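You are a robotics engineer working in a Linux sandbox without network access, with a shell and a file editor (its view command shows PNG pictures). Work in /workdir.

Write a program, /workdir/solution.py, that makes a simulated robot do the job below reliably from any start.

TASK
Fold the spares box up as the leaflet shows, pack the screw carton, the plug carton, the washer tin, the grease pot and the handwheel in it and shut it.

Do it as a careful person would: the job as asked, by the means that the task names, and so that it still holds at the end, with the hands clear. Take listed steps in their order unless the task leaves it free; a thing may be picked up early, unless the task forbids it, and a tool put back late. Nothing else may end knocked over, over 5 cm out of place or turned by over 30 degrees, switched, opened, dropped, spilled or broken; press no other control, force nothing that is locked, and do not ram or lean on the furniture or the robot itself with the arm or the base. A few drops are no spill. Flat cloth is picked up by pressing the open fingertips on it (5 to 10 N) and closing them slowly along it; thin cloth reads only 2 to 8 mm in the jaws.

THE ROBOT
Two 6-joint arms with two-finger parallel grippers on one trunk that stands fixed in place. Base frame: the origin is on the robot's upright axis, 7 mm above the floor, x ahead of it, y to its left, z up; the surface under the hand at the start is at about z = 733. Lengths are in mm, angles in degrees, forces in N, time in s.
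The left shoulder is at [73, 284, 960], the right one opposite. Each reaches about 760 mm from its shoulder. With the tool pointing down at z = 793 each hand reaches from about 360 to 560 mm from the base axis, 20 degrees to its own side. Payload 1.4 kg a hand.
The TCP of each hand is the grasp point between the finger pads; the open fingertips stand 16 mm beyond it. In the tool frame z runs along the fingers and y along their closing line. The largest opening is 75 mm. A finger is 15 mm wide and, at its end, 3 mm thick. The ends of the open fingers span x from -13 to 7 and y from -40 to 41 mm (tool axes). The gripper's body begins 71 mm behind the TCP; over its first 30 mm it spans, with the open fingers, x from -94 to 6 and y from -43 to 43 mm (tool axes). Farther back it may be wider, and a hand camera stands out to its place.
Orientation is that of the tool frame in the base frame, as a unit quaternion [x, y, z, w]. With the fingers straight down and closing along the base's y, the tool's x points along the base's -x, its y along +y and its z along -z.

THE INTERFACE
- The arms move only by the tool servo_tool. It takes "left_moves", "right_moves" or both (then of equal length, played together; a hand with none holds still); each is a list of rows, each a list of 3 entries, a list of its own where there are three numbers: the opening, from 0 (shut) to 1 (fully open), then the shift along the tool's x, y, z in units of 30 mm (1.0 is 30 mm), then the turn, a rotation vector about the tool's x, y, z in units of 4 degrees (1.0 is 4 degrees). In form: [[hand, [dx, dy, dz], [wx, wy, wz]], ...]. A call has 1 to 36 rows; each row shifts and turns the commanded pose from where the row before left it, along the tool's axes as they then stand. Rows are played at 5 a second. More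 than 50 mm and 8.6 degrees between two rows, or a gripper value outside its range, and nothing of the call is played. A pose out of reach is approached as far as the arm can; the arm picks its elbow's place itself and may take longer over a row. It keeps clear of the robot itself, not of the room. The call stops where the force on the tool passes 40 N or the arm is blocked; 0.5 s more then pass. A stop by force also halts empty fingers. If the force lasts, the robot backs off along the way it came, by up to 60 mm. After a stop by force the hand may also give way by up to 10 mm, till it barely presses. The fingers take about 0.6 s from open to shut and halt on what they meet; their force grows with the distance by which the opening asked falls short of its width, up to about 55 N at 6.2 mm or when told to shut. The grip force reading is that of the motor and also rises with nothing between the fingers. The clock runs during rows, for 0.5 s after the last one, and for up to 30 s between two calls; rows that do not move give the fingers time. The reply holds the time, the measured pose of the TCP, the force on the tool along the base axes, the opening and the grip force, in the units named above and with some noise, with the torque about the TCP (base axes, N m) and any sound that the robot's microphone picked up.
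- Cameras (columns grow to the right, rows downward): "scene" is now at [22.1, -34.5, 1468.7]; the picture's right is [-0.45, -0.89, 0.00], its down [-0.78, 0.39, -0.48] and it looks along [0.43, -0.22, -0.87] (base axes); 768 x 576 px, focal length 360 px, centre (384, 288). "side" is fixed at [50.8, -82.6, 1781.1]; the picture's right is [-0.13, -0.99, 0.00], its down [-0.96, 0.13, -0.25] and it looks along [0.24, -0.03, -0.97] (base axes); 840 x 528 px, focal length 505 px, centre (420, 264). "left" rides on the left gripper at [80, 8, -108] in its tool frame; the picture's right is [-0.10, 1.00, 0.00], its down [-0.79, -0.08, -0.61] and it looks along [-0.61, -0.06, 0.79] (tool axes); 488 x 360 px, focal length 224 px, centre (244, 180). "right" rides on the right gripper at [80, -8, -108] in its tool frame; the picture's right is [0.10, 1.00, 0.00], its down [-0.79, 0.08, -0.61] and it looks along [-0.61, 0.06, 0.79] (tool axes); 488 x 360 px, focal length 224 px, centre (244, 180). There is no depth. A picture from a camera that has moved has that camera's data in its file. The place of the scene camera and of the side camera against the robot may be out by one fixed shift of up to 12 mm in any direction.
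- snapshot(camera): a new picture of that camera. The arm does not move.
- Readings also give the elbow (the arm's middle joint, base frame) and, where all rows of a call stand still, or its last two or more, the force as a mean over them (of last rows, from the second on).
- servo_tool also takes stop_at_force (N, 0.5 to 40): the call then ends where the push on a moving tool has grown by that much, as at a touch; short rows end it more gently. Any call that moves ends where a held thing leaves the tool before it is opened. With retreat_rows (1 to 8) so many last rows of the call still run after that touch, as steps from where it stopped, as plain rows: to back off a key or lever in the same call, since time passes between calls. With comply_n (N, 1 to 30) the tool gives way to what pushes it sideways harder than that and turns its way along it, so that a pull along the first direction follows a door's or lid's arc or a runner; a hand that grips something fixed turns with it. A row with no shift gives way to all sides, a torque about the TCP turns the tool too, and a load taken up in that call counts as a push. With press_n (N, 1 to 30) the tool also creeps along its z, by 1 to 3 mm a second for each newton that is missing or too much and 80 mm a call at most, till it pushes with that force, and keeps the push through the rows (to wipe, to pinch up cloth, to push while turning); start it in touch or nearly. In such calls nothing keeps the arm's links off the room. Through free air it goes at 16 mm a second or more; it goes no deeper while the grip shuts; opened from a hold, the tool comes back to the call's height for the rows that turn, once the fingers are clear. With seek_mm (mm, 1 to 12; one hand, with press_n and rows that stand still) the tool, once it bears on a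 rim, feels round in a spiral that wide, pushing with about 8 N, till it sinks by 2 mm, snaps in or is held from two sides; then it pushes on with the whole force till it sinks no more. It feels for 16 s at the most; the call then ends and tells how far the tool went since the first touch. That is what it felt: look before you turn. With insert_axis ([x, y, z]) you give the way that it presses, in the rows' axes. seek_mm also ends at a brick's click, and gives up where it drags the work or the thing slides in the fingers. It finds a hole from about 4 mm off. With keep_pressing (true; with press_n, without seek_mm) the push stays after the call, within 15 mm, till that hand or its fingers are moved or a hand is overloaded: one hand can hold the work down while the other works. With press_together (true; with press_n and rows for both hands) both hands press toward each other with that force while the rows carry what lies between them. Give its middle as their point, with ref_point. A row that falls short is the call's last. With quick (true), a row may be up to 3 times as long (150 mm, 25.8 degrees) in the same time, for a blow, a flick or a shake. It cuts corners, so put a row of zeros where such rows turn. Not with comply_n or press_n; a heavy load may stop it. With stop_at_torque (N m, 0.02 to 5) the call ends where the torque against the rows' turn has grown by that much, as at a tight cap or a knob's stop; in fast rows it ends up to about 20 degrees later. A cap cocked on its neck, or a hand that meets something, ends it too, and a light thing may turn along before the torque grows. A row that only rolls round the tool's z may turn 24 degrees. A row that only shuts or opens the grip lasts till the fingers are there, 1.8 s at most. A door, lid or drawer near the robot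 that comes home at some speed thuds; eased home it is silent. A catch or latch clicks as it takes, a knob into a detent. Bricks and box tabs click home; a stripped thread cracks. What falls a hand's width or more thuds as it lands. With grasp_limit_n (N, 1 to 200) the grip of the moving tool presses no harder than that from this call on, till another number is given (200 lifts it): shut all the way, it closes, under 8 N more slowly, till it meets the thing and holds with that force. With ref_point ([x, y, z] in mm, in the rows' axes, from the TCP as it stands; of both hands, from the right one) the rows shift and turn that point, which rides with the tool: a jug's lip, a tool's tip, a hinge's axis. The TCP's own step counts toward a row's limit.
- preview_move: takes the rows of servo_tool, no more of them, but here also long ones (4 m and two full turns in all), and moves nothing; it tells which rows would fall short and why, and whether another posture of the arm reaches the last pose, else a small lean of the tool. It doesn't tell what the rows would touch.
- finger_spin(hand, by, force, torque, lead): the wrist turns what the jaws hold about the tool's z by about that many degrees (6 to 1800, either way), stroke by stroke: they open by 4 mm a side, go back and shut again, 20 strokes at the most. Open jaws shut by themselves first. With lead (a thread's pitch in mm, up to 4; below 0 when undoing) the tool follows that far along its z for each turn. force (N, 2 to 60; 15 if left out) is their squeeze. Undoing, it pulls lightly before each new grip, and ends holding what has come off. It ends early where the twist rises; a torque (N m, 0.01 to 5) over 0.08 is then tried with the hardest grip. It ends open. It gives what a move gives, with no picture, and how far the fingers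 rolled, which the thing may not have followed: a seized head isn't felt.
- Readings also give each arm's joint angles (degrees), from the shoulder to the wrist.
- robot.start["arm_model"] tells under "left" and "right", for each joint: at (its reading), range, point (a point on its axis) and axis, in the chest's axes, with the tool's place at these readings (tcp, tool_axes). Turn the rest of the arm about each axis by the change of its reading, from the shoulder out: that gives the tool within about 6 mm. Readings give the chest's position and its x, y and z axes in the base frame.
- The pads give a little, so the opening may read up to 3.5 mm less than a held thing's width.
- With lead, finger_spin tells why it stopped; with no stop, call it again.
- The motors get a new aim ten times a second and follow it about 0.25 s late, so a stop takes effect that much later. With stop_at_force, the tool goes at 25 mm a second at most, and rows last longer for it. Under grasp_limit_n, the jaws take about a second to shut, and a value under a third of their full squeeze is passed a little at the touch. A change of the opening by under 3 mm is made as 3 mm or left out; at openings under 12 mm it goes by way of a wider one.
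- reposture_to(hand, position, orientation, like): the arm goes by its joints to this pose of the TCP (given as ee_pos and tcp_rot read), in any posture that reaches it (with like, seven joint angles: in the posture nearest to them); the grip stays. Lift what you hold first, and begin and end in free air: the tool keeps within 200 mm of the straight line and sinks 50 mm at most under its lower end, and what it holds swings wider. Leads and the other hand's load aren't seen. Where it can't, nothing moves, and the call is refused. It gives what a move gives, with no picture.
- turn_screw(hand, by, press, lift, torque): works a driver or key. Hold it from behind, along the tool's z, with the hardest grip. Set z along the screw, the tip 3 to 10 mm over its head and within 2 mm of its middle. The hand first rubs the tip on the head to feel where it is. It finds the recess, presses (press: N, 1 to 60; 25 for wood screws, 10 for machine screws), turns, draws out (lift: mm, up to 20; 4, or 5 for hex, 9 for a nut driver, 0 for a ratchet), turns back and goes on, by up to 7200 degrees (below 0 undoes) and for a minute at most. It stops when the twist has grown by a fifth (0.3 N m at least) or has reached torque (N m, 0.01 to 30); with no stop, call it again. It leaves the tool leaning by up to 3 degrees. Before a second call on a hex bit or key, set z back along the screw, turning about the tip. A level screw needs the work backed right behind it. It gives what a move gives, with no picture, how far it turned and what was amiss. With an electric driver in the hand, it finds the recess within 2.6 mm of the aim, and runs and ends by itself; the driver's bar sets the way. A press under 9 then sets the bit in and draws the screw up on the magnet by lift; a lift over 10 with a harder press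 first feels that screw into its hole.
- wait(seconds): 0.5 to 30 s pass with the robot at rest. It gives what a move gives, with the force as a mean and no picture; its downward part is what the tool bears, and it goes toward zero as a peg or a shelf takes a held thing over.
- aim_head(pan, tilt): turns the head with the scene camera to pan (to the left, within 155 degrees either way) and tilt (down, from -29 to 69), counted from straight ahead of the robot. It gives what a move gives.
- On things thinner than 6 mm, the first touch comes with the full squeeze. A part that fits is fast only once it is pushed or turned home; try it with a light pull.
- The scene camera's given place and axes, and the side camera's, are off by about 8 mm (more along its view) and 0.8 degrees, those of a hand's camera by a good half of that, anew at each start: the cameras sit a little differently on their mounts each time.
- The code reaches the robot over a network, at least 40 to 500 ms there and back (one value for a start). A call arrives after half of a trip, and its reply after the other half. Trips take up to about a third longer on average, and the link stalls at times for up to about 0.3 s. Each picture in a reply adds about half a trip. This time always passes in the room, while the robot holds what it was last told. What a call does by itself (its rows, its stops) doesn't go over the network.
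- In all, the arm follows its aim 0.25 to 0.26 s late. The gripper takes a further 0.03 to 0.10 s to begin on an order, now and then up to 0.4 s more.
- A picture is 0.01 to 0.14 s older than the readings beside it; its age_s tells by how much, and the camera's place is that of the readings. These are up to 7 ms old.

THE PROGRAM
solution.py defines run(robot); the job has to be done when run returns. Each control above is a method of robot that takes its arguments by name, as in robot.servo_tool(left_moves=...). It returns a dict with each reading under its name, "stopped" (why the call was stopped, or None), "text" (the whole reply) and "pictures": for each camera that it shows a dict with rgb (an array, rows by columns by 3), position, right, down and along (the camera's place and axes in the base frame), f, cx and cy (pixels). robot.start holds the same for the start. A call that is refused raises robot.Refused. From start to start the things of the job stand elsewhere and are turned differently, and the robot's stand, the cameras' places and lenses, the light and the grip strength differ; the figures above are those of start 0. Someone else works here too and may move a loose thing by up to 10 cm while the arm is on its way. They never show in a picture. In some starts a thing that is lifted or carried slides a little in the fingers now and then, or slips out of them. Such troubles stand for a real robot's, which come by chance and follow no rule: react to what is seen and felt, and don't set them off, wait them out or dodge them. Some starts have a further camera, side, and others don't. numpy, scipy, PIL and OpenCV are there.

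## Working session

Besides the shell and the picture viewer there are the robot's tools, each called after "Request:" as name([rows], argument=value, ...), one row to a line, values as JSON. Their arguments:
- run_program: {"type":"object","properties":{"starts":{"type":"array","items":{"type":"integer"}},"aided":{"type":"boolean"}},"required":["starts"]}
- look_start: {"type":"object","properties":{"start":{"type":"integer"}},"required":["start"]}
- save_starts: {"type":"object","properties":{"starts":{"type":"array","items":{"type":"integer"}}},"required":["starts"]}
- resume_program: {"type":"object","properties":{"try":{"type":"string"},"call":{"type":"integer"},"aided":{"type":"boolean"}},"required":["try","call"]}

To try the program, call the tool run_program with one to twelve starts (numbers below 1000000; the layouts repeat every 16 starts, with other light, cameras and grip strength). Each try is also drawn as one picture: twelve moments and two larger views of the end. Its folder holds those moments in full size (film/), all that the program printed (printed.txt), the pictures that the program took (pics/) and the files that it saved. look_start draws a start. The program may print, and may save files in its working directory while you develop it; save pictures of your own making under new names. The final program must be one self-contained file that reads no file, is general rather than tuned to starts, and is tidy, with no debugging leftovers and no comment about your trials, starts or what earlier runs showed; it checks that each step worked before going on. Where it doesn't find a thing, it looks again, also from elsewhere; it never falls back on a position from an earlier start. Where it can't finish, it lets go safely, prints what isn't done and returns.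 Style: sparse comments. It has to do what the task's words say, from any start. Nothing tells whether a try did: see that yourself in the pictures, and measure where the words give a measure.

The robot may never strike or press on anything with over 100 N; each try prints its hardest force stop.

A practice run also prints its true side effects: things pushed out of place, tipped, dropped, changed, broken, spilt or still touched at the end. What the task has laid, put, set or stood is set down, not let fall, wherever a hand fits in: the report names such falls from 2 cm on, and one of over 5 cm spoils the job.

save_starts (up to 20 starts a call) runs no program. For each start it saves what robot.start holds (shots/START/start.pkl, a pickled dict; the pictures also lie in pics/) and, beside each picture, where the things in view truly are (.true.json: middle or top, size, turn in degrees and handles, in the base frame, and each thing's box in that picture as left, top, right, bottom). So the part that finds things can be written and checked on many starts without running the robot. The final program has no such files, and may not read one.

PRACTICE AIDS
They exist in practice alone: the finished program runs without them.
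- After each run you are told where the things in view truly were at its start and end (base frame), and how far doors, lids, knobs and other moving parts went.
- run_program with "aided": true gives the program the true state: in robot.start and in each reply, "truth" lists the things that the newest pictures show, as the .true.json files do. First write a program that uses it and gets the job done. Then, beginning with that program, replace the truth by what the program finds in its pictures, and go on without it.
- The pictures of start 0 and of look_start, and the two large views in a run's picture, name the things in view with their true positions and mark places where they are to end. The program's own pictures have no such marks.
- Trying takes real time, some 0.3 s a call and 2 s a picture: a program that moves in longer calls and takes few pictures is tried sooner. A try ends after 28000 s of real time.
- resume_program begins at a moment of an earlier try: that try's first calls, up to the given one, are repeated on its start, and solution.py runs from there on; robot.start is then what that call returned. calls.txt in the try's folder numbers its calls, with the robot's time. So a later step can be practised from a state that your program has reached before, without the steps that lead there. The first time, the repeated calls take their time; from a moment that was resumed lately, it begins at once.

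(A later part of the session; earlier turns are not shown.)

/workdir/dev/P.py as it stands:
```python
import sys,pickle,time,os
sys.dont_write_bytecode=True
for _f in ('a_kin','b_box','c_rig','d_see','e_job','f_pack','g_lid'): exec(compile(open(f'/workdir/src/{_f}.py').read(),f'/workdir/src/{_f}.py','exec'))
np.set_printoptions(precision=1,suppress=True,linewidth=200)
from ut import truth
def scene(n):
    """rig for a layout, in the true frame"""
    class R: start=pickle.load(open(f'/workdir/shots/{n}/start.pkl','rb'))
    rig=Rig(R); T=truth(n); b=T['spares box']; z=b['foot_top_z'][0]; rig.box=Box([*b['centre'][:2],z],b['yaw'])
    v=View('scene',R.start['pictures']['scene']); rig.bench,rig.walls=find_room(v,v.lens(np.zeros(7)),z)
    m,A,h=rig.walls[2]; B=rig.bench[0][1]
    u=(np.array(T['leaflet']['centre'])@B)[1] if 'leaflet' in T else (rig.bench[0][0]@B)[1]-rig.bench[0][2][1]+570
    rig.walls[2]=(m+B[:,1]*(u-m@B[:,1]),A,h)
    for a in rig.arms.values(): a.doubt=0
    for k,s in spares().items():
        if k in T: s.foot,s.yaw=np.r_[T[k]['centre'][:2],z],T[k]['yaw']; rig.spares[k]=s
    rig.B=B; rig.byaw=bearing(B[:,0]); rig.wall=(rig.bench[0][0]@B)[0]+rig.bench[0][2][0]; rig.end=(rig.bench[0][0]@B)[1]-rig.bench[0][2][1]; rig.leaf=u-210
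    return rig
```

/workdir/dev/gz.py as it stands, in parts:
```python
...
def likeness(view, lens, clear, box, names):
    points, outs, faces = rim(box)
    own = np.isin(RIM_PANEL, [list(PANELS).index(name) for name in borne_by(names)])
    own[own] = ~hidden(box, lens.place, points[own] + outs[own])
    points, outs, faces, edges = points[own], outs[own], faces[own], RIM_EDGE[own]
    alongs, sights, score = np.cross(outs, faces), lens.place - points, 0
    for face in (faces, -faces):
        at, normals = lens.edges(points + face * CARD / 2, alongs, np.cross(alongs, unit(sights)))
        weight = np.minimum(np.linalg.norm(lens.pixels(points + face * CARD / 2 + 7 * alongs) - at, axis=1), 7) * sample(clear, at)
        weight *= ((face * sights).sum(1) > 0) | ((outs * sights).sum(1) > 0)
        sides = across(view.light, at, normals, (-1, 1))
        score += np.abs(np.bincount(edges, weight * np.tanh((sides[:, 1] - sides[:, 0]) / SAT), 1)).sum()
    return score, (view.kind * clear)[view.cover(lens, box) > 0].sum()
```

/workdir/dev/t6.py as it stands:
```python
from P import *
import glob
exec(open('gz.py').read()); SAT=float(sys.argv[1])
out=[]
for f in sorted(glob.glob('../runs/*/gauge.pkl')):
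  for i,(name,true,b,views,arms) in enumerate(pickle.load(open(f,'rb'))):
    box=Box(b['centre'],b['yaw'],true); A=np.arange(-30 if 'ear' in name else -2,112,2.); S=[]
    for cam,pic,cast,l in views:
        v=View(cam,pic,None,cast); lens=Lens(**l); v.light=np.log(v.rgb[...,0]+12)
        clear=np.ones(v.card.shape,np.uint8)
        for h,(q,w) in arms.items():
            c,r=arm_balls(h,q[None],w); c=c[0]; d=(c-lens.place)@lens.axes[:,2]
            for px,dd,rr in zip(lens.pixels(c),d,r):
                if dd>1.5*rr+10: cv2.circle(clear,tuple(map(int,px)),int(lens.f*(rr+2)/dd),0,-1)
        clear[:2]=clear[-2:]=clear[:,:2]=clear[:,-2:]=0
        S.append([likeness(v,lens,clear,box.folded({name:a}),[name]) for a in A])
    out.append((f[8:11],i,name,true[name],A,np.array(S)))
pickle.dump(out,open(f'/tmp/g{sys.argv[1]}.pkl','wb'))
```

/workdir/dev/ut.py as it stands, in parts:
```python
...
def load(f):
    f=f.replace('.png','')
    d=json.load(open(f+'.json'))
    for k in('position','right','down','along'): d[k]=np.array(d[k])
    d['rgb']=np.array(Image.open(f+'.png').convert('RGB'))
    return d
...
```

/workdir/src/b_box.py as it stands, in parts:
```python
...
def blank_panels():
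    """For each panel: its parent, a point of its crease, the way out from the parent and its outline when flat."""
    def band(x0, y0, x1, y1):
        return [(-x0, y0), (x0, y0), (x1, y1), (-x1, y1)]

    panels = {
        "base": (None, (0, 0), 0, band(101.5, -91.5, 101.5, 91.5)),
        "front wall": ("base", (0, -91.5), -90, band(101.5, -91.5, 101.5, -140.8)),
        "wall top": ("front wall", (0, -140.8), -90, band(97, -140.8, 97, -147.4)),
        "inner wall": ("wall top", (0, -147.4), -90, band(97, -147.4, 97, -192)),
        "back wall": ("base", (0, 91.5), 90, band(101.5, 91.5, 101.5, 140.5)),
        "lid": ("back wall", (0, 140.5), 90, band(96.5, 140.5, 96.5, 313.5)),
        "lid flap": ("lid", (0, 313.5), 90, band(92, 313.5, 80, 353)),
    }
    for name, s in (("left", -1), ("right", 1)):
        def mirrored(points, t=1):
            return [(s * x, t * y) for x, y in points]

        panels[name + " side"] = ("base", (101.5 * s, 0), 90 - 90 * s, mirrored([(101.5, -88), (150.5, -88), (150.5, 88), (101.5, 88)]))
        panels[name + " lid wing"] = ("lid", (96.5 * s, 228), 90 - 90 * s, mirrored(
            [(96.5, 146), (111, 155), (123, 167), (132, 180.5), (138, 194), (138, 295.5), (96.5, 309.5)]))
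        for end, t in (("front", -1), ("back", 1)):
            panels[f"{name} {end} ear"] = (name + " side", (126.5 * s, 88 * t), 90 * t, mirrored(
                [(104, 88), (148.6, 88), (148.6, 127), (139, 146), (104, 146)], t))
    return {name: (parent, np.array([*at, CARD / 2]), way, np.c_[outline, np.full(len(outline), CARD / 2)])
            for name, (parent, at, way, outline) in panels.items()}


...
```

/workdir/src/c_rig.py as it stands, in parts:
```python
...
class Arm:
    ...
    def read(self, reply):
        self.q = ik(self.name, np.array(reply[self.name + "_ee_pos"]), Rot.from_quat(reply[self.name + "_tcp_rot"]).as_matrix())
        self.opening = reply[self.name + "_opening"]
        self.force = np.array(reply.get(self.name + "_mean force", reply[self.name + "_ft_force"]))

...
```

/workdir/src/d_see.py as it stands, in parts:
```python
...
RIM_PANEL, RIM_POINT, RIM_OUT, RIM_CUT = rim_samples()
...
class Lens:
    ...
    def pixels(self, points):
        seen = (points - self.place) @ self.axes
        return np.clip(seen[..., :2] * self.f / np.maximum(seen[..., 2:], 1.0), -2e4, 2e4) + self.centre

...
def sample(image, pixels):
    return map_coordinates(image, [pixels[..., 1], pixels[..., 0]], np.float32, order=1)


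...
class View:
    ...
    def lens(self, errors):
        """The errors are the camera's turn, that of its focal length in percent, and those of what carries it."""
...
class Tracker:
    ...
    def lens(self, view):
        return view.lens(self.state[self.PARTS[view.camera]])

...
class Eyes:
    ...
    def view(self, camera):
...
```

View /workdir/v/a.png

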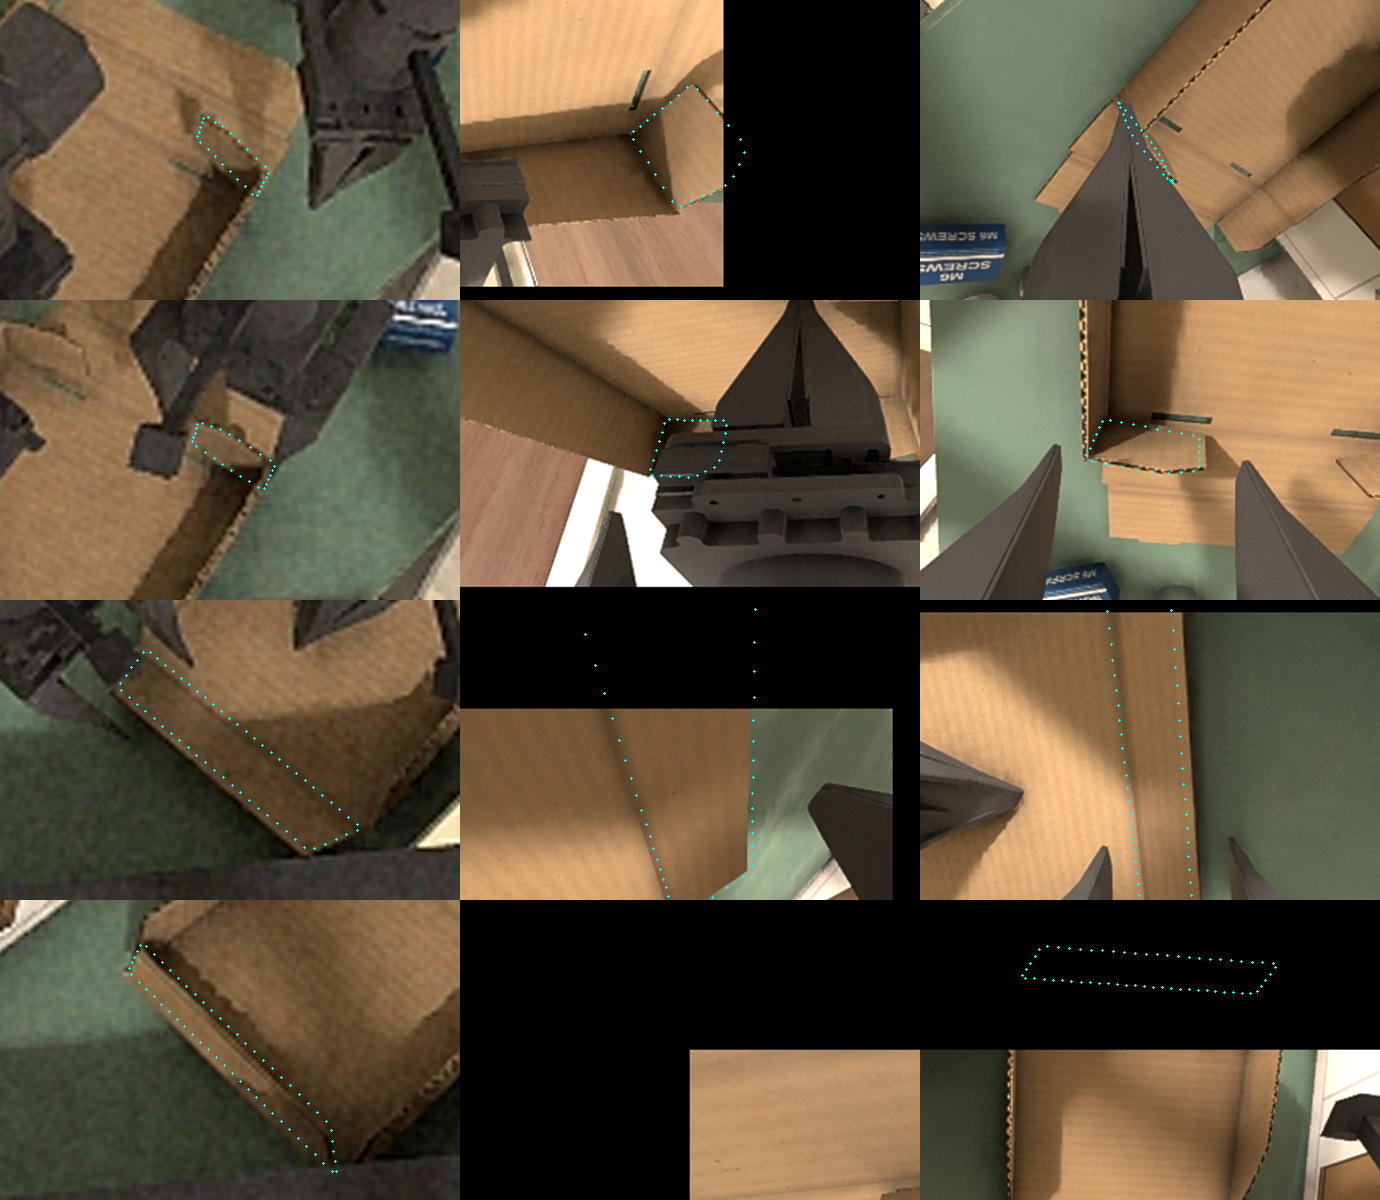

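```bash
cd /workdir/src; sed -i 's/313\.5/314.5/g; s/80, 353)/80, 356.5)/' b_box.py; cd ../dev; python3 - <<'E'
s=open('gz.py').read()
s=s.replace("    return score, (view","""    at = lens.pixels(points)
    weight = np.minimum(np.linalg.norm(lens.pixels(points + 7 * alongs) - at, axis=1), 7) * sample(clear, at) * RIM_CUT[own] * ((outs * sights).sum(1) > 0)
    return score, weight @ sample(view.flutes, at), (view""")
open('gz.py','w').write(s)
s=open('t6.py').read()
s=s.replace("SAT=float(sys.argv[1])","SAT=0.3; FS=float(sys.argv[1])").replace("v.light=np.log(v.rgb[...,0]+12)","v.light=np.log(v.rgb[...,0]+12); v.flutes=np.tanh(cv2.GaussianBlur(cv2.morphologyEx(v.light,cv2.MORPH_BLACKHAT,np.ones((7,7))),(0,0),1)/FS)")
open('t6.py','w').write(s)
E
cat > t7.py <<'E'
import pickle,sys,numpy as np
for sat in sys.argv[1:]:
  D=[d for d in pickle.load(open(f'/tmp/g{sat}.pkl','rb')) if d[0]<'079']
  for u,w in ((1,0.03),(2,0.03),(2,0.08),(4,0.08),(4,0.15)):
    E=np.array([A[(S[...,0]+u*S[...,1]+w*S[...,2]).sum(0).argmax()]-t for _,_,_,t,A,S in D])
    print(sat,u,w,len(E),np.median(abs(E)).round(1),(abs(E)>3).sum(),(abs(E)>8).sum(),' '.join(f"{d[0]}.{d[1]}{''.join(x[0] for x in d[2].split())}{d[3]:.0f}:{e:+.0f}" for d,e in zip(D,E) if abs(e)>4.5) if w==0.08 else '')
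E
(python3 t6.py 0.15 & python3 t6.py 0.35; wait); python3 t7.py 0.15 0.35
```

```text
0.15 1 0.03 116 1.3 25 1 
0.15 2 0.03 116 1.8 30 2 
0.15 2 0.08 116 1.8 28 2 032.3ls83:+5 041.5ls83:+5 050.0fw-0:+6 077.7lf3:-5 077.8lf3:-5 077.9lf3:-5 077.10lf29:-9 077.11lf46:-8 077.12lf100:+6 078.1lf100:+6 078.2lf100:+10
0.15 4 0.08 116 2.0 41 6 032.2ls14:-6 032.3ls83:+5 032.6rs18:-6 034.3ls84:+6 041.3ls5:-5 041.5ls83:+5 041.6lfe74:+30 060.2fw0:+16 076.4rlw47:-5 076.5rlw47:-5 077.1rlw61:-5 077.3rlw92:-10 077.7lf3:-5 077.8lf3:-5 077.9lf3:-5 077.10lf29:-9 077.11lf46:-8 077.12lf100:+6 078.1lf100:+10 078.2lf100:+10
0.15 4 0.15 116 2.0 36 4 
0.35 1 0.03 116 1.3 27 3 
0.35 2 0.03 116 1.4 26 1 
0.35 2 0.08 116 1.6 27 0 041.5ls83:+5 050.0fw-0:+6 076.9llw13:-5 077.7lf3:-5 077.8lf3:-5 077.9lf3:-5 077.10lf29:-5 077.12lf100:+6
0.35 4 0.08 116 1.9 32 3 032.2ls14:-6 032.3ls83:+5 041.3ls5:-5 041.5ls83:+5 041.6lfe74:+30 050.0fw-0:+6 076.4rlw47:-5 076.5rlw47:-5 077.7lf3:-5 077.8lf3:-5 077.9lf3:-5 077.10lf29:-9 077.11lf46:-8 077.12lf100:+6 078.1lf100:+6 078.2lf100:+10
0.35 4 0.15 116 2.0 33 3 
```

```bash
cd /workdir/src; ls; wc -l *.py; cat mk.sh; cat a_kin.py b_box.py
```

```text
a_kin.py
b_box.py
c_rig.py
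d_see.py
e_job.py
f_pack.py
g_lid.py
mk.sh
old_job.py
x1.py
x10.py
x11.py
x12.py
x13.py
x2.py
x3.py
x4.py
x5.py
x6.py
x7.py
x7a.py
x7b.py
x7c.py
x8.py
x9.py
x_lib.py
x_practice.py
   159 a_kin.py
    79 b_box.py
   321 c_rig.py
   447 d_see.py
   273 e_job.py
   101 f_pack.py
    62 g_lid.py
   154 old_job.py
    73 x1.py
     8 x10.py
    17 x11.py
    19 x12.py
    10 x13.py
    28 x2.py
    34 x3.py
    86 x4.py
     9 x5.py
    24 x6.py
    69 x7.py
    59 x7a.py
    99 x7b.py
    94 x7c.py
    22 x8.py
    13 x9.py
    18 x_lib.py
   139 x_practice.py
  2417 total
# usage: mk.sh experiment.py [state.pkl]
cd /workdir/src; cat a_kin.py b_box.py c_rig.py d_see.py e_job.py f_pack.py g_lid.py x_practice.py $1 > ../solution.py
python3 -c "
import sys,zlib,base64
print('STATE =',repr(base64.b85encode(zlib.compress(open('/workdir/runs/'+sys.argv[1],'rb').read())) if len(sys.argv)>1 else None))" $2 >> ../solution.py
python3 -m py_compile ../solution.py; rm -rf ../__pycache__
"""Folds the spares box, packs the five spares in it and shuts it. Lengths in mm, angles in degrees."""
from contextlib import contextmanager, suppress
from itertools import product

import cv2
import numpy as np
from scipy.ndimage import map_coordinates
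from scipy.optimize import least_squares
from scipy.sparse.csgraph import dijkstra
from scipy.spatial.transform import Rotation as Rot


class Failed(Exception):
    """A step could not be done."""


# ---------------------------------------------------------------- kinematics

HANDS = ("left", "right")
SIDE = {"left": 1.0, "right": -1.0}
OTHER = {"left": "right", "right": "left"}
X, Y, Z = np.eye(3)
DOWN = np.diag([-1.0, 1.0, -1.0])
TIP = 16.0 * Z
OPEN = 75.0
Q_LOW = np.array([-148.0, -88, 30, -88, 2, -118])
Q_HIGH = np.array([173.0, 118, 175, 88, 178, 118])


def unit(v):
    return v / np.maximum(np.linalg.norm(v, axis=-1, keepdims=True), 1e-9)


def rot(axis, deg):
    x, y, z = axis
    K, angle = np.array([[0, -z, y], [z, 0, -x], [-y, x, 0]]), np.radians(deg)[..., None, None]
    return np.eye(3) + np.sin(angle) * K + (1 - np.cos(angle)) * (K @ K)


def turned(vector):
    return Rot.from_rotvec(vector, degrees=True).as_matrix()


def heading(deg):
    return np.array([np.cos(np.radians(deg)), np.sin(np.radians(deg)), 0.0])


def bearing(v):
    return np.degrees(np.arctan2(v[1], v[0]))


def wrap(deg, period=360.0):
    return (deg + period / 2) % period - period / 2


def leaning(yaw, toward=0.0, lean=0.0):
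    """The tool down and turned by yaw, its fingers then swung toward a bearing."""
    return rot(heading(toward - 90), lean) @ rot(Z, yaw) @ DOWN


def ik(hand, p, R):
    """Joint angles for poses of the TCP; the elbow's is out of range where the arm is too short."""
    s = SIDE[hand]
    w = p - 166.2 * R[..., 2] - 44.0 * R[..., 0] - (60.0, 300.0 * s, 960.0)
    pan = np.arctan2(w[..., 1], w[..., 0])
    L = rot(Z, -np.degrees(pan)) @ R
    swing = np.arcsin(np.clip(L[..., 1, 2], -1, 1))
    dip = np.pi / 2 - np.arctan2(L[..., 0, 2], -L[..., 2, 2])
    roll = np.arctan2(L[..., 1, 0], L[..., 1, 1])
    r = np.hypot(w[..., 0], w[..., 1]) - 20.0 - 74.0 * np.cos(dip)
    h = w[..., 2] + 74.0 * np.sin(dip)
    upper, fore, kink = 264.0, np.hypot(245.0, 60.0), np.arctan2(60.0, 245.0)
    stretch = (r * r + h * h - upper ** 2 - fore ** 2) / (2 * upper * fore)
    bend = np.arccos(np.clip(stretch, -1, 1))
    q2 = np.arctan2(r, h) - np.arctan2(fore * np.sin(bend), upper + fore * np.cos(bend))
    q3 = bend + kink - np.maximum(stretch - 1, 0)
    return np.degrees(np.stack([-s * pan, q2, q3, dip - q2 - q3 + np.pi / 2, np.pi / 2 + s * swing, -s * roll], -1))


def frames(hand, q):
    """Points on the six joint axes, the axes, and the pose of the TCP."""
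    s = SIDE[hand]
    R = rot(Z, -s * q[..., 0])
    points = [0 * R[..., 0] + (60.0, 300.0 * s, 960.0)]
    axes = [-s * R[..., 2]] + [R[..., 1]] * 3
    for link, turn in (((20.0, 0, 0), q[..., 1]), ((0, 0, 264.0), q[..., 2] - 90), ((245.0, 0, 60.0), q[..., 3])):
        points.append(points[-1] + R @ link)
        R = R @ rot(Y, turn)
    points += [points[-1] + 74.0 * R[..., 0]] * 2
    axes.append(s * R[..., 2])
    R = R @ rot(Z, s * (q[..., 4] - 90))
    axes.append(-s * R[..., 0])
    R = R @ rot(X, -s * q[..., 5]) @ np.array([[0, 0, 1.0], [0, 1, 0], [-1, 0, 0]])
    return np.stack(points, -2), np.stack(axes, -2), points[-1] + R @ (44.0, 0, 166.2), R


def sag(hand, q):
    """How far the links' weight bends the arm beyond its readings."""
    points, axes, p, R = frames(hand, q)
    centres = np.concatenate([(points[..., 1:4, :] + points[..., 2:5, :]) / 2, (p + R @ (-44, 0, -120))[..., None, :]], -2)
    levers = np.cross(centres[..., None, :, :] - points[..., None, :], axes[..., None, :])[..., 2]
    borne = np.arange(6)[:, None] < (2, 3, 4, 6)
    return (levers * borne) @ (1.4, 1.0, 0.45, 1.0) * np.array([0, 1, 1, 8, 8, 8]) / 1000


# Balls (x, y, z, radius) in the tool frame that cover a finger, and the gripper with its camera.
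FINGER_BALLS = np.array([(1, 1.5, 11, 5), (0, 3, 0, 6), (-11, 3, 0, 6), (-2, 5, -16, 8), (-20, 5, -16, 8),
                         (-4, 8, -34, 10), (-30, 8, -34, 10), (-2, 14, -54, 12), (-34, 14, -62, 13),
                         (-59, 9, -51, 14), (-85, 15, -62, 12)], float)
BODY_BALLS = np.array([(x, y, -83, 14 if y else 19) for x in (-10, -44, -79) for y in (-30, 0, 30)]
                      + [(-44, 0, -115, 32), (-43, 0, -160, 34), (10, 8, -116, 12), (46, 8, -118, 16), (85, 8, -121, 18)], float)
PADS = 14


def arm_balls(hand, q, width, shift=0 * Z):
    """Centres and radii of the balls that cover an arm in each posture; the first PADS are the fingers' ends."""
    points, axes, p, R = frames(hand, q)
    fingers = np.repeat(FINGER_BALLS, 2, 0)
    sign = np.resize([1.0, -1.0], len(fingers))
    fingers[:, 1] *= sign
    tool = np.vstack([fingers, BODY_BALLS * (1, SIDE[hand], 1, 1)])
    spread = np.r_[sign, np.zeros(len(BODY_BALLS))] * np.reshape(width, (-1, 1)) / 2
    centres = [p[:, None] + (tool[:, :3] + shift + spread[..., None] * Y) @ R.transpose(0, 2, 1)]
    links = [(points[:, 4] + SIDE[hand] * axes[:, 4] * d, 37) for d in (22, 70)]
    links += [(points[:, 3], 46), ((points[:, 3] + points[:, 4]) / 2 + SIDE[hand] * axes[:, 4] * 55, 30)]
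    links += [(points[:, 3] + (points[:, 2] - points[:, 3]) * t, 34 + 12 * t) for t in np.linspace(0.15, 1, 7)]
    links += [(points[:, 2] + (points[:, 1] - points[:, 2]) * t, 42) for t in (0.15, 0.3, 0.45, 0.6)]
    centres += [c[:, None] for c, _ in links]
    return np.concatenate(centres, 1), np.r_[tool[:, 3], [r for _, r in links]]


def block(origin, axes, low, high):
    low, high = np.minimum(low, high), np.maximum(low, high)
    return origin + axes @ (low + high) / 2, axes, (high - low) / 2


def block_gaps(centres, radii, blocks):
    """Each ball's gap to the nearest block, as far as it is under 80."""
    radii = np.broadcast_to(radii, centres.shape[:-1])
    gaps, heights = np.full(radii.shape, 80.0), centres[..., 2] - radii
    for middle, axes, half in blocks:
        near = heights - gaps < middle[2] + np.abs(axes[2]) @ half
        d = np.abs((centres[near] - middle) @ axes) - half
        out = np.maximum(d, 0)
        deep = np.maximum(np.maximum(d[:, 0], d[:, 1]), d[:, 2])
        gaps[near] = np.minimum(gaps[near], np.sqrt(np.einsum("ni,ni->n", out, out)) + np.minimum(deep, 0) - radii[near])
    return gaps


def ball_gaps(a, b, radii):
    """The gap between two arms for each pair of their postures."""
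    u, v = a.reshape(-1, 3), b.reshape(-1, 3)
    d = np.sqrt(np.maximum((u * u).sum(1)[:, None] + (v * v).sum(1) - 2 * u @ v.T, 0))
    return ((d.reshape(len(a), len(radii), len(b), len(radii)) - radii).min(3) - radii[:, None]).min(1)


TRUNK = [block(0 * Z, np.eye(3), low, high) for low, high in (
    ((-65, -410, 792), (164, 410, 856)), ((-70, -45, 0), (45, 45, 1500)),
    ((-20, 225, 850), (125, 375, 1050)), ((-20, -225, 850), (125, -375, 1050)))]

# ---------------------------------------------------------------- the box

CARD = 3.0


def blank_panels():
    """For each panel: its parent, a point of its crease, the way out from the parent and its outline when flat."""
    def band(x0, y0, x1, y1):
        return [(-x0, y0), (x0, y0), (x1, y1), (-x1, y1)]

    panels = {
        "base": (None, (0, 0), 0, band(101.5, -91.5, 101.5, 91.5)),
        "front wall": ("base", (0, -91.5), -90, band(101.5, -91.5, 101.5, -140.8)),
        "wall top": ("front wall", (0, -140.8), -90, band(97, -140.8, 97, -147.4)),
        "inner wall": ("wall top", (0, -147.4), -90, band(97, -147.4, 97, -192)),
        "back wall": ("base", (0, 91.5), 90, band(101.5, 91.5, 101.5, 140.5)),
        "lid": ("back wall", (0, 140.5), 90, band(96.5, 140.5, 96.5, 314.5)),
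        "lid flap": ("lid", (0, 314.5), 90, band(92, 314.5, 80, 356.5)),
    }
    for name, s in (("left", -1), ("right", 1)):
        def mirrored(points, t=1):
            return [(s * x, t * y) for x, y in points]

        panels[name + " side"] = ("base", (101.5 * s, 0), 90 - 90 * s, mirrored([(101.5, -88), (150.5, -88), (150.5, 88), (101.5, 88)]))
        panels[name + " lid wing"] = ("lid", (96.5 * s, 228), 90 - 90 * s, mirrored(
            [(96.5, 146), (111, 155), (123, 167), (132, 180.5), (138, 194), (138, 295.5), (96.5, 309.5)]))
        for end, t in (("front", -1), ("back", 1)):
            panels[f"{name} {end} ear"] = (name + " side", (126.5 * s, 88 * t), 90 * t, mirrored(
                [(104, 88), (148.6, 88), (148.6, 127), (139, 146), (104, 146)], t))
    return {name: (parent, np.array([*at, CARD / 2]), way, np.c_[outline, np.full(len(outline), CARD / 2)])
            for name, (parent, at, way, outline) in panels.items()}


PANELS = blank_panels()


class Box:
    """The place of the box and the angles of its creases. Its x points to the right side, its y to the back."""

    def __init__(self, centre, yaw, angles=None):
        self.centre, self.yaw, self.axes = np.array(centre, float), yaw, rot(Z, yaw)
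        self.angles = dict(angles or dict.fromkeys(PANELS, 0.0))

    def moved(self, centre, yaw):
        return Box(centre, yaw, self.angles)

    def folded(self, angles):
        return Box(self.centre, self.yaw, {**self.angles, **angles})

    def at(self, x, y, z):
        return self.centre + self.axes @ (x, y, z)

    def holds(self, p):
        return np.abs((p - self.centre) @ self.axes[:, :2]).max() < 95

    def pose(self, name):
        """Shift and turn that take a panel from the flat drawing to where it is."""
        parent, pivot, way, _ = PANELS[name]
        if parent is None:
            return self.centre, self.axes
        o, M = self.pose(parent)
        turn = rot(heading(way - 90), self.angles[name])
        return o + M @ (pivot - turn @ pivot), M @ turn

    def crease(self, name):
        """A crease's middle and axes: x out of the parent panel, y along the crease, z to the inside of the box."""
        parent, pivot, way, _ = PANELS[name]
        o, M = self.pose(parent)
        return o + M @ pivot, M @ rot(Z, way)

    def outline(self, name):
        o, M = self.pose(name)
        return o + PANELS[name][3] @ M.T

    def blocks(self, without=()):
        return [block(*self.pose(name), flat.min(0) - Z * CARD / 2, flat.max(0) + Z * CARD / 2)
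                for name, (_, _, _, flat) in PANELS.items() if name not in without]
```

```bash
cd /workdir/src; cat c_rig.py
```

```text
# ---------------------------------------------------------------- moving the arms

LAG = np.array([0.28, 0.68, 0.5, 0.45, 0.45, 0.43])
BACKLASH = np.array([0.15, 0.03, 0.02, 0.02, 0.06, 0.05])
STIFFNESS = np.array([80, 80, 80, 10, 10, 10]) * 1e3
FLEX = np.array([0.4, 0.45, 0.05])
HOME = np.array([0.0, -8.0, 118.0, 70.0, 90.0, 0.0])
RADII = arm_balls("left", HOME[None], 0)[1]
BULK = [22, 24, 28, 30, 31, 32, 35, 36, 37, 38]


class Step:
    """A waypoint: the tool's point `at` comes to p, turned as R, and pushes there with the force `push`."""

    def __init__(self, p, R, width, at=TIP, push=0 * Z, speed=60.0, hold=0):
        self.p, self.R, self.width, self.at, self.push, self.speed, self.hold = p, R, width, at, push, speed, hold

    def but(self, **changes):
        return Step(**{**vars(self), **changes})


class Option:
    """One way for a hand to do something, given by its key steps."""

    def __init__(self, hand, steps, cost=0.0, way=None):
        self.hand, self.steps, self.cost, self.way = hand, steps, cost, way
        self.columns = [np.array([getattr(step, key) for step in steps]) for key in ("p", "R", "width", "at", "push")]
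        self.merit, self.balls = -np.inf, None


class Build:
    """How an arm differs from its drawing: in its joints' zeros and play, at its shoulder and at its tool."""

    def __init__(self, hand, errors):
        zeros, play, shift, tilt, self.tool = np.split(errors, (6, 12, 15, 17))
        shoulder = np.array([60.0, 300.0 * SIDE[hand], 960.0])
        self.hand, self.offsets, self.tilt = hand, zeros + play, turned([*tilt, 0])
        self.shift = shift + shoulder - self.tilt @ shoulder

    def angles(self, q):
        return q + self.offsets + sag(self.hand, q + self.offsets)

    def pose(self, q):
        p, R = frames(self.hand, self.angles(q))[2:]
        return (p + R @ self.tool) @ self.tilt.T + self.shift, self.tilt @ R

    def joints(self, p, R):
        R = self.tilt.T @ R
        q = ik(self.hand, (p - self.shift) @ self.tilt - R @ self.tool, R)
        return q - self.offsets - sag(self.hand, q)

    def balls(self, q, width):
        centres, radii = arm_balls(self.hand, self.angles(q), width, self.tool)
        return centres @ self.tilt.T + self.shift, radii


class Arm:
    """One arm: its readings and what it has been told."""

    def __init__(self, name, reply):
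        self.name = name
        self.build, self.doubt = Build(name, np.zeros(20)), 30.0
        self.read(reply)
        self.width = self.opening
        self.rebase()

    def read(self, reply):
        self.q = ik(self.name, np.array(reply[self.name + "_ee_pos"]), Rot.from_quat(reply[self.name + "_tcp_rot"]).as_matrix())
        self.opening = reply[self.name + "_opening"]
        self.force = np.array(reply.get(self.name + "_mean force", reply[self.name + "_ft_force"]))

    def rebase(self):
        self.aim, self.told = self.q, self.q
        self.push, self.lead = np.zeros(3), np.zeros(6)

    def posture(self):
        return self.q - BACKLASH * self.lead / LAG

    def pose(self, q=None, at=0 * Z):
        p, R = self.build.pose(self.posture() if q is None else q)
        return p + R @ at, R

    def reached(self, step):
        """Where a step's point truly is: under a push the hand also bends in a way that isn't read."""
        p, R = self.pose(at=step.at)
        return p - R @ (FLEX * (step.push @ R))

    def joints(self, p, R):
        return self.build.joints(p, R)

    def strain(self, q, at, push):
        """How far the soft joints must be told beyond q to push with this force."""
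        points, axes, p, R = frames(self.name, q + self.build.offsets)
        levers = np.cross(axes, (p + np.einsum("...ij,...j", R, at))[..., None, :] - points)
        return np.degrees(np.einsum("...ij,...j", levers, push) / STIFFNESS)

    def rows(self, steps):
        """The joint angles to be told, the opening and the push, for each fifth of a second."""
        rows = []
        for step in steps:
            p0, R0 = self.pose(self.aim, step.at)
            turn = Rot.from_matrix(R0.T @ step.R).as_rotvec(degrees=True)
            goal = self.joints(step.p - step.R @ step.at, step.R)
            n = 1 + int(max(np.linalg.norm(step.p - p0) * 5 / step.speed, np.linalg.norm(turn) / 5,
                            np.abs(goal - self.aim).max() / 5, np.linalg.norm(step.push - self.push) / 4))
            t = np.arange(1, n + 1) / n
            R = R0 @ turned(np.outer(t, turn))
            aims = self.joints(p0 + np.outer(t, step.p - p0) - R @ step.at, R)
            rows += self.follow(aims, step.width, step.at, self.push + np.outer(t, step.push - self.push))
            rows += rows[-1:] * step.hold
        return rows

    def follow(self, aims, width, at=TIP, pushes=0 * Z):
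        rows, pushes = [], np.broadcast_to(pushes, (len(aims), 3))
        for aim, push, strain in zip(aims, pushes, self.strain(aims, at, pushes)):
            self.lead = np.clip(self.lead + 2.0 * (aim - self.aim), -LAG, LAG)
            self.aim, self.push, self.width = aim, push, width
            rows.append((np.clip(aim + self.lead + strain, Q_LOW, Q_HIGH), width, push))
        return rows


class Rig:
    """Both arms and what stands round them."""

    def __init__(self, robot):
        self.robot = robot
        self.arms = {hand: Arm(hand, robot.start) for hand in HANDS}
        self.box, self.bench, self.walls, self.spares = None, [], [], {}
        self.hold, self.heard = None, ""

    def play(self, rows, **options):
        moves = {hand: [] for hand in rows}
        for row in zip(*rows.values()):
            for parts in range(1, 40):
                p, R = (np.array(part) for part in zip(*(frames(hand, np.linspace(self.arms[hand].told, told, parts + 1))[2:]
                                                         for hand, (told, _, _) in zip(rows, row))))
                shifts = np.einsum("hnji,hnj->hni", R[:, :-1], np.diff(p, axis=1)) / 30
                turns = np.array([Rot.from_matrix(each[:-1].transpose(0, 2, 1) @ each[1:]).as_rotvec(degrees=True) for each in R]) / 4
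                if np.linalg.norm(shifts, axis=2).max() < 1.5 and np.linalg.norm(turns, axis=2).max() < 2.1:
                    break
            for hand, (told, width, _), *own in zip(rows, row, shifts.tolist(), turns.tolist()):
                moves[hand] += [[min(width / OPEN, 1.0), shift, turn] for shift, turn in zip(*own)]
                self.arms[hand].told = told
        for k in range(0, max(map(len, moves.values())), 36):
            reply = self.robot.servo_tool(**{hand + "_moves": own[k:k + 36] for hand, own in moves.items()}, **options)
            self.heard += reply["text"]
            for arm in self.arms.values():
                arm.read(reply)
            trouble = reply["stopped"] or [reply[key] for key in reply if "out of reach" in key]
            if trouble:
                for hand in rows:
                    self.arms[hand].rebase()
                if "left the tool" in trouble:
                    return self.play({hand: own[-1:] * 3 for hand, own in rows.items()}, **options)
                raise Failed(f"the arms were stopped: {trouble}")

    def move(self, hand, steps, grip=None):
        """A hand that holds the box down meanwhile leans against this one's push."""
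        rows = {hand: self.arms[hand].rows(steps)}
        if self.hold and steps:
            holder, step = self.arms[self.hold.hand], self.hold.steps[-1]
            pushes = step.push - np.array([push for _, _, push in rows[hand]]) * (0.6, 0.6, 0)
            rows[holder.name] = holder.follow(np.tile(holder.aim, (len(pushes), 1)), step.width, step.at, pushes)
        self.play(rows, **({"grasp_limit_n": grip} if grip else {}))

    def room(self, hand, aims, told, widths, touching=(), box=None):
        """The room that is left in each posture beyond what is needed, and its balls, as told and as they truly lie.

        The fingers' ends may touch the things that are named."""
        arm, box = self.arms[hand], box or self.box
        true, radii = arm.build.balls(aims, widths)
        balls = arm_balls(hand, told, widths)[0]
        room = 4 * (np.minimum(np.minimum(aims, told) - Q_LOW, Q_HIGH - np.maximum(aims, told)).min(1) - 2)
        every = self.bench + (box.blocks() if box else []) + [spare.block() for spare in self.spares.values()]
        others = (self.walls + self.bench * ("bench" not in touching) + (box.blocks(touching) if box else [])
                  + [spare.block() for name, spare in self.spares.items() if name not in touching])
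        for centres, part, blocks, needed, weight in (
                (balls, slice(-11), TRUNK, 6, 1), (true, slice(PADS * ("walls" in touching), None), self.walls, 12 + arm.doubt, 1),
                (true, slice(PADS, -11), every, 5 + arm.doubt, 1.5), (true, slice(PADS), others, 1 + arm.doubt, 3)):
            live = room > -25
            gaps = block_gaps(centres[live, part], radii[part], blocks)
            room[live] = np.minimum(room[live], weight * (gaps.min(1) - needed))
        return room, np.stack([balls, true], 1)

    def apart(self, hand, balls):
        """The room to spare between postures of one arm and the other arm as it stands."""
        other = self.arms[OTHER[hand]]
        told, true = arm_balls(other.name, other.told[None], other.width)[0], other.build.balls(other.q[None], other.width)[0]
        return arm_gaps(balls, np.stack([told, true], 1)[None])[:, 0]

    def rate(self, options, touching=(), box=None, alone=True):
        """Those of the options, each of as many steps, that can be carried out: the best first.

        If the box that is given lies elsewhere than the true one, they are moved along with it."""
        rated, box = [], box or self.box
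        turn = box.axes @ self.box.axes.T
        for hand, arm in self.arms.items():
            own = [option for option in options if option.hand == hand]
            if not own:
                continue
            p, R, width, at, push = map(np.array, zip(*(option.columns for option in own)))
            p, R, push = (p - self.box.centre) @ turn.T + box.centre, turn @ R, push @ turn.T
            aims = arm.joints(p - np.einsum("...ij,...j", R, at), R)
            kept = np.flatnonzero(((aims > Q_LOW) & (aims < Q_HIGH)).all((1, 2)) & (np.ptp(aims, axis=1).max(1) < 130))
            if not len(kept):
                continue
            aims, width, at, push = aims[kept], width[kept], at[kept], push[kept]
            told = aims + arm.strain(aims, at, push)
            room, balls = self.room(hand, aims.reshape(-1, 6), told.reshape(-1, 6), width.ravel(), touching, box)
            for k, least, own_balls in zip(kept, room.reshape(width.shape).min(1), balls.reshape(width.shape + balls.shape[1:])):
                if least > -2 and not alone:
                    least = min(least, self.apart(hand, own_balls).min())
                if least > -2:
                    own[k].merit, own[k].balls = merit(least) - own[k].cost, own_balls
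                    rated.append(own[k])
        return sorted(rated, key=lambda option: -option.merit)

    def choose(self, options, touching=(), box=None, alone=True):
        rated = self.rate(options, touching, box, alone)
        if not rated:
            raise Failed("no hand can get there")
        return rated[0]

    def pair(self, works, holds):
        """The best of the rated options for a hand that works and one that holds against it, and their merit."""
        best, top = (None, None), -np.inf
        for hand in HANDS:
            own = [option for option in holds if option.hand != hand][:600]
            if not own:
                continue
            merits, spots, balls = map(np.array, zip(*((hold.merit, hold.steps[1].p, hold.balls[1:3]) for hold in own)))
            for work in [option for option in works if option.hand == hand][:30]:
                hardest = max(work.steps, key=lambda step: np.hypot(*step.push[:2]))
                totals = work.merit + merits - np.abs(np.cross(spots - hardest.p, hardest.push)[:, 2]) / 70
                left = np.flatnonzero(totals > top)
                bounds = totals[left] + merit(arm_gaps(work.balls, balls[left], BULK).min(0))
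                for bound, k in sorted(zip(bounds, left), reverse=True):
                    if bound <= top:
                        break
                    total = totals[k] + merit(arm_gaps(work.balls, balls[k:k + 1]).min())
                    if total > top:
                        best, top = (work, own[k]), total
        return *best, top

    def route(self, hand, goal, width):
        """Joint angles along a free way to the goal, or None."""
        arm = self.arms[hand]

        def room(aims):
            left, balls = self.room(hand, aims, aims, max(width, arm.opening))
            return np.minimum(left - 8, self.apart(hand, balls))

        def line(a, b):
            far = np.linalg.norm(arm.pose(a)[0] - arm.pose(b)[0])
            return np.linspace(a, b, 2 + int(max(np.abs(b - a).max() / 3.5, far / 14)))[1:]

        ends = np.array([arm.aim, goal])
        p, R = arm.pose(ends)
        rng = np.random.default_rng(0)
        nodes = [ends, HOME[None]] + [arm.joints(p + Z * up, R) for up in (30, 70, 130)]
        nodes += [arm.joints(p + rng.normal((0, 0, 60), 50), R) for _ in range(15)]
        nodes += [rng.dirichlet((1, 1, 0.5), 60) @ np.vstack([ends, HOME]) + rng.normal(0, 14, (60, 6))]
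        nodes = np.vstack(nodes)
        free = room(nodes)
        keep = np.r_[True, True, free[2:] > 0]
        nodes, slack = nodes[keep], np.minimum(free[keep] - 2, 0)
        cost = np.linalg.norm((nodes[:, None] - nodes) * (1, 1, 1, 0.6, 0.6, 0.3), axis=2) + 8
        checked = set()
        for _ in range(250):
            before = dijkstra(cost, indices=1, return_predecessors=True)[1]
            if before[0] < 0:
                break
            way = [0]
            while way[-1] != 1:
                way.append(before[way[-1]])
            for a, b in zip(way, way[1:]):
                aims = line(nodes[a], nodes[b])
                k = np.arange(1, len(aims) + 1)
                if (a, b) not in checked and (room(aims) < np.minimum(np.minimum(slack[a] + k, slack[b] + len(k) - k), 0)).any():
                    cost[a, b] = cost[b, a] = 0
                    break
                checked.add((a, b))
            else:
                return np.vstack([line(nodes[a], nodes[b])[::-2][::-1] for a, b in zip(way, way[1:])])
        return None

    def go(self, hand, goal, width):
        aims = self.route(hand, goal, width)
        if aims is None:
            raise Failed(f"there is no free way for the {hand} arm")
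        arm = self.arms[hand]
        self.play({hand: arm.follow(aims, width)})
        if (np.abs(arm.q - arm.told) > 1.5 * LAG + 0.4).any():
            print('DRIFT', hand, (arm.q - arm.told).round(1), end=' ')
            p, R = frames(hand, arm.told)[2:]
            with suppress(self.robot.Refused):
                arm.read(self.robot.reposture_to(hand=hand, position=list(p), orientation=list(Rot.from_matrix(R).as_quat())))
            print((arm.q - arm.told).round(1), end=' ')

    def travel(self, hand, step):
        self.go(hand, self.arms[hand].joints(step.p - step.R @ step.at, step.R), step.width)

    def park(self, hand):
        aims = np.array([[pan, *HOME[1:]] for pan in (-45, -25, -5)])
        aim = aims[np.argmax(np.minimum(self.room(hand, aims, aims, OPEN)[0], 30))]
        if np.abs(self.arms[hand].aim - aim).max() > 2:
            self.go(hand, aim, self.arms[hand].width)


def arm_gaps(a, b, part=slice(None)):
    """The room between each posture a of one arm and each series of postures b of the other.

    It is the least of that as they are told, as they lie, and if the first slips to where it is told."""
    flat = b.reshape(-1, *b.shape[2:])
    gaps = [ball_gaps(a[:, i, part], flat[:, k, part], RADII[part]) - needed for i, k, needed in ((0, 0, 10), (1, 1, 12), (0, 1, 8))]
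    return np.reshape(gaps, (3, len(a), *b.shape[:2])).min((0, 3))


def merit(room):
    return np.where(room > -2, -25 * np.exp(-room / 14), -np.inf)
```

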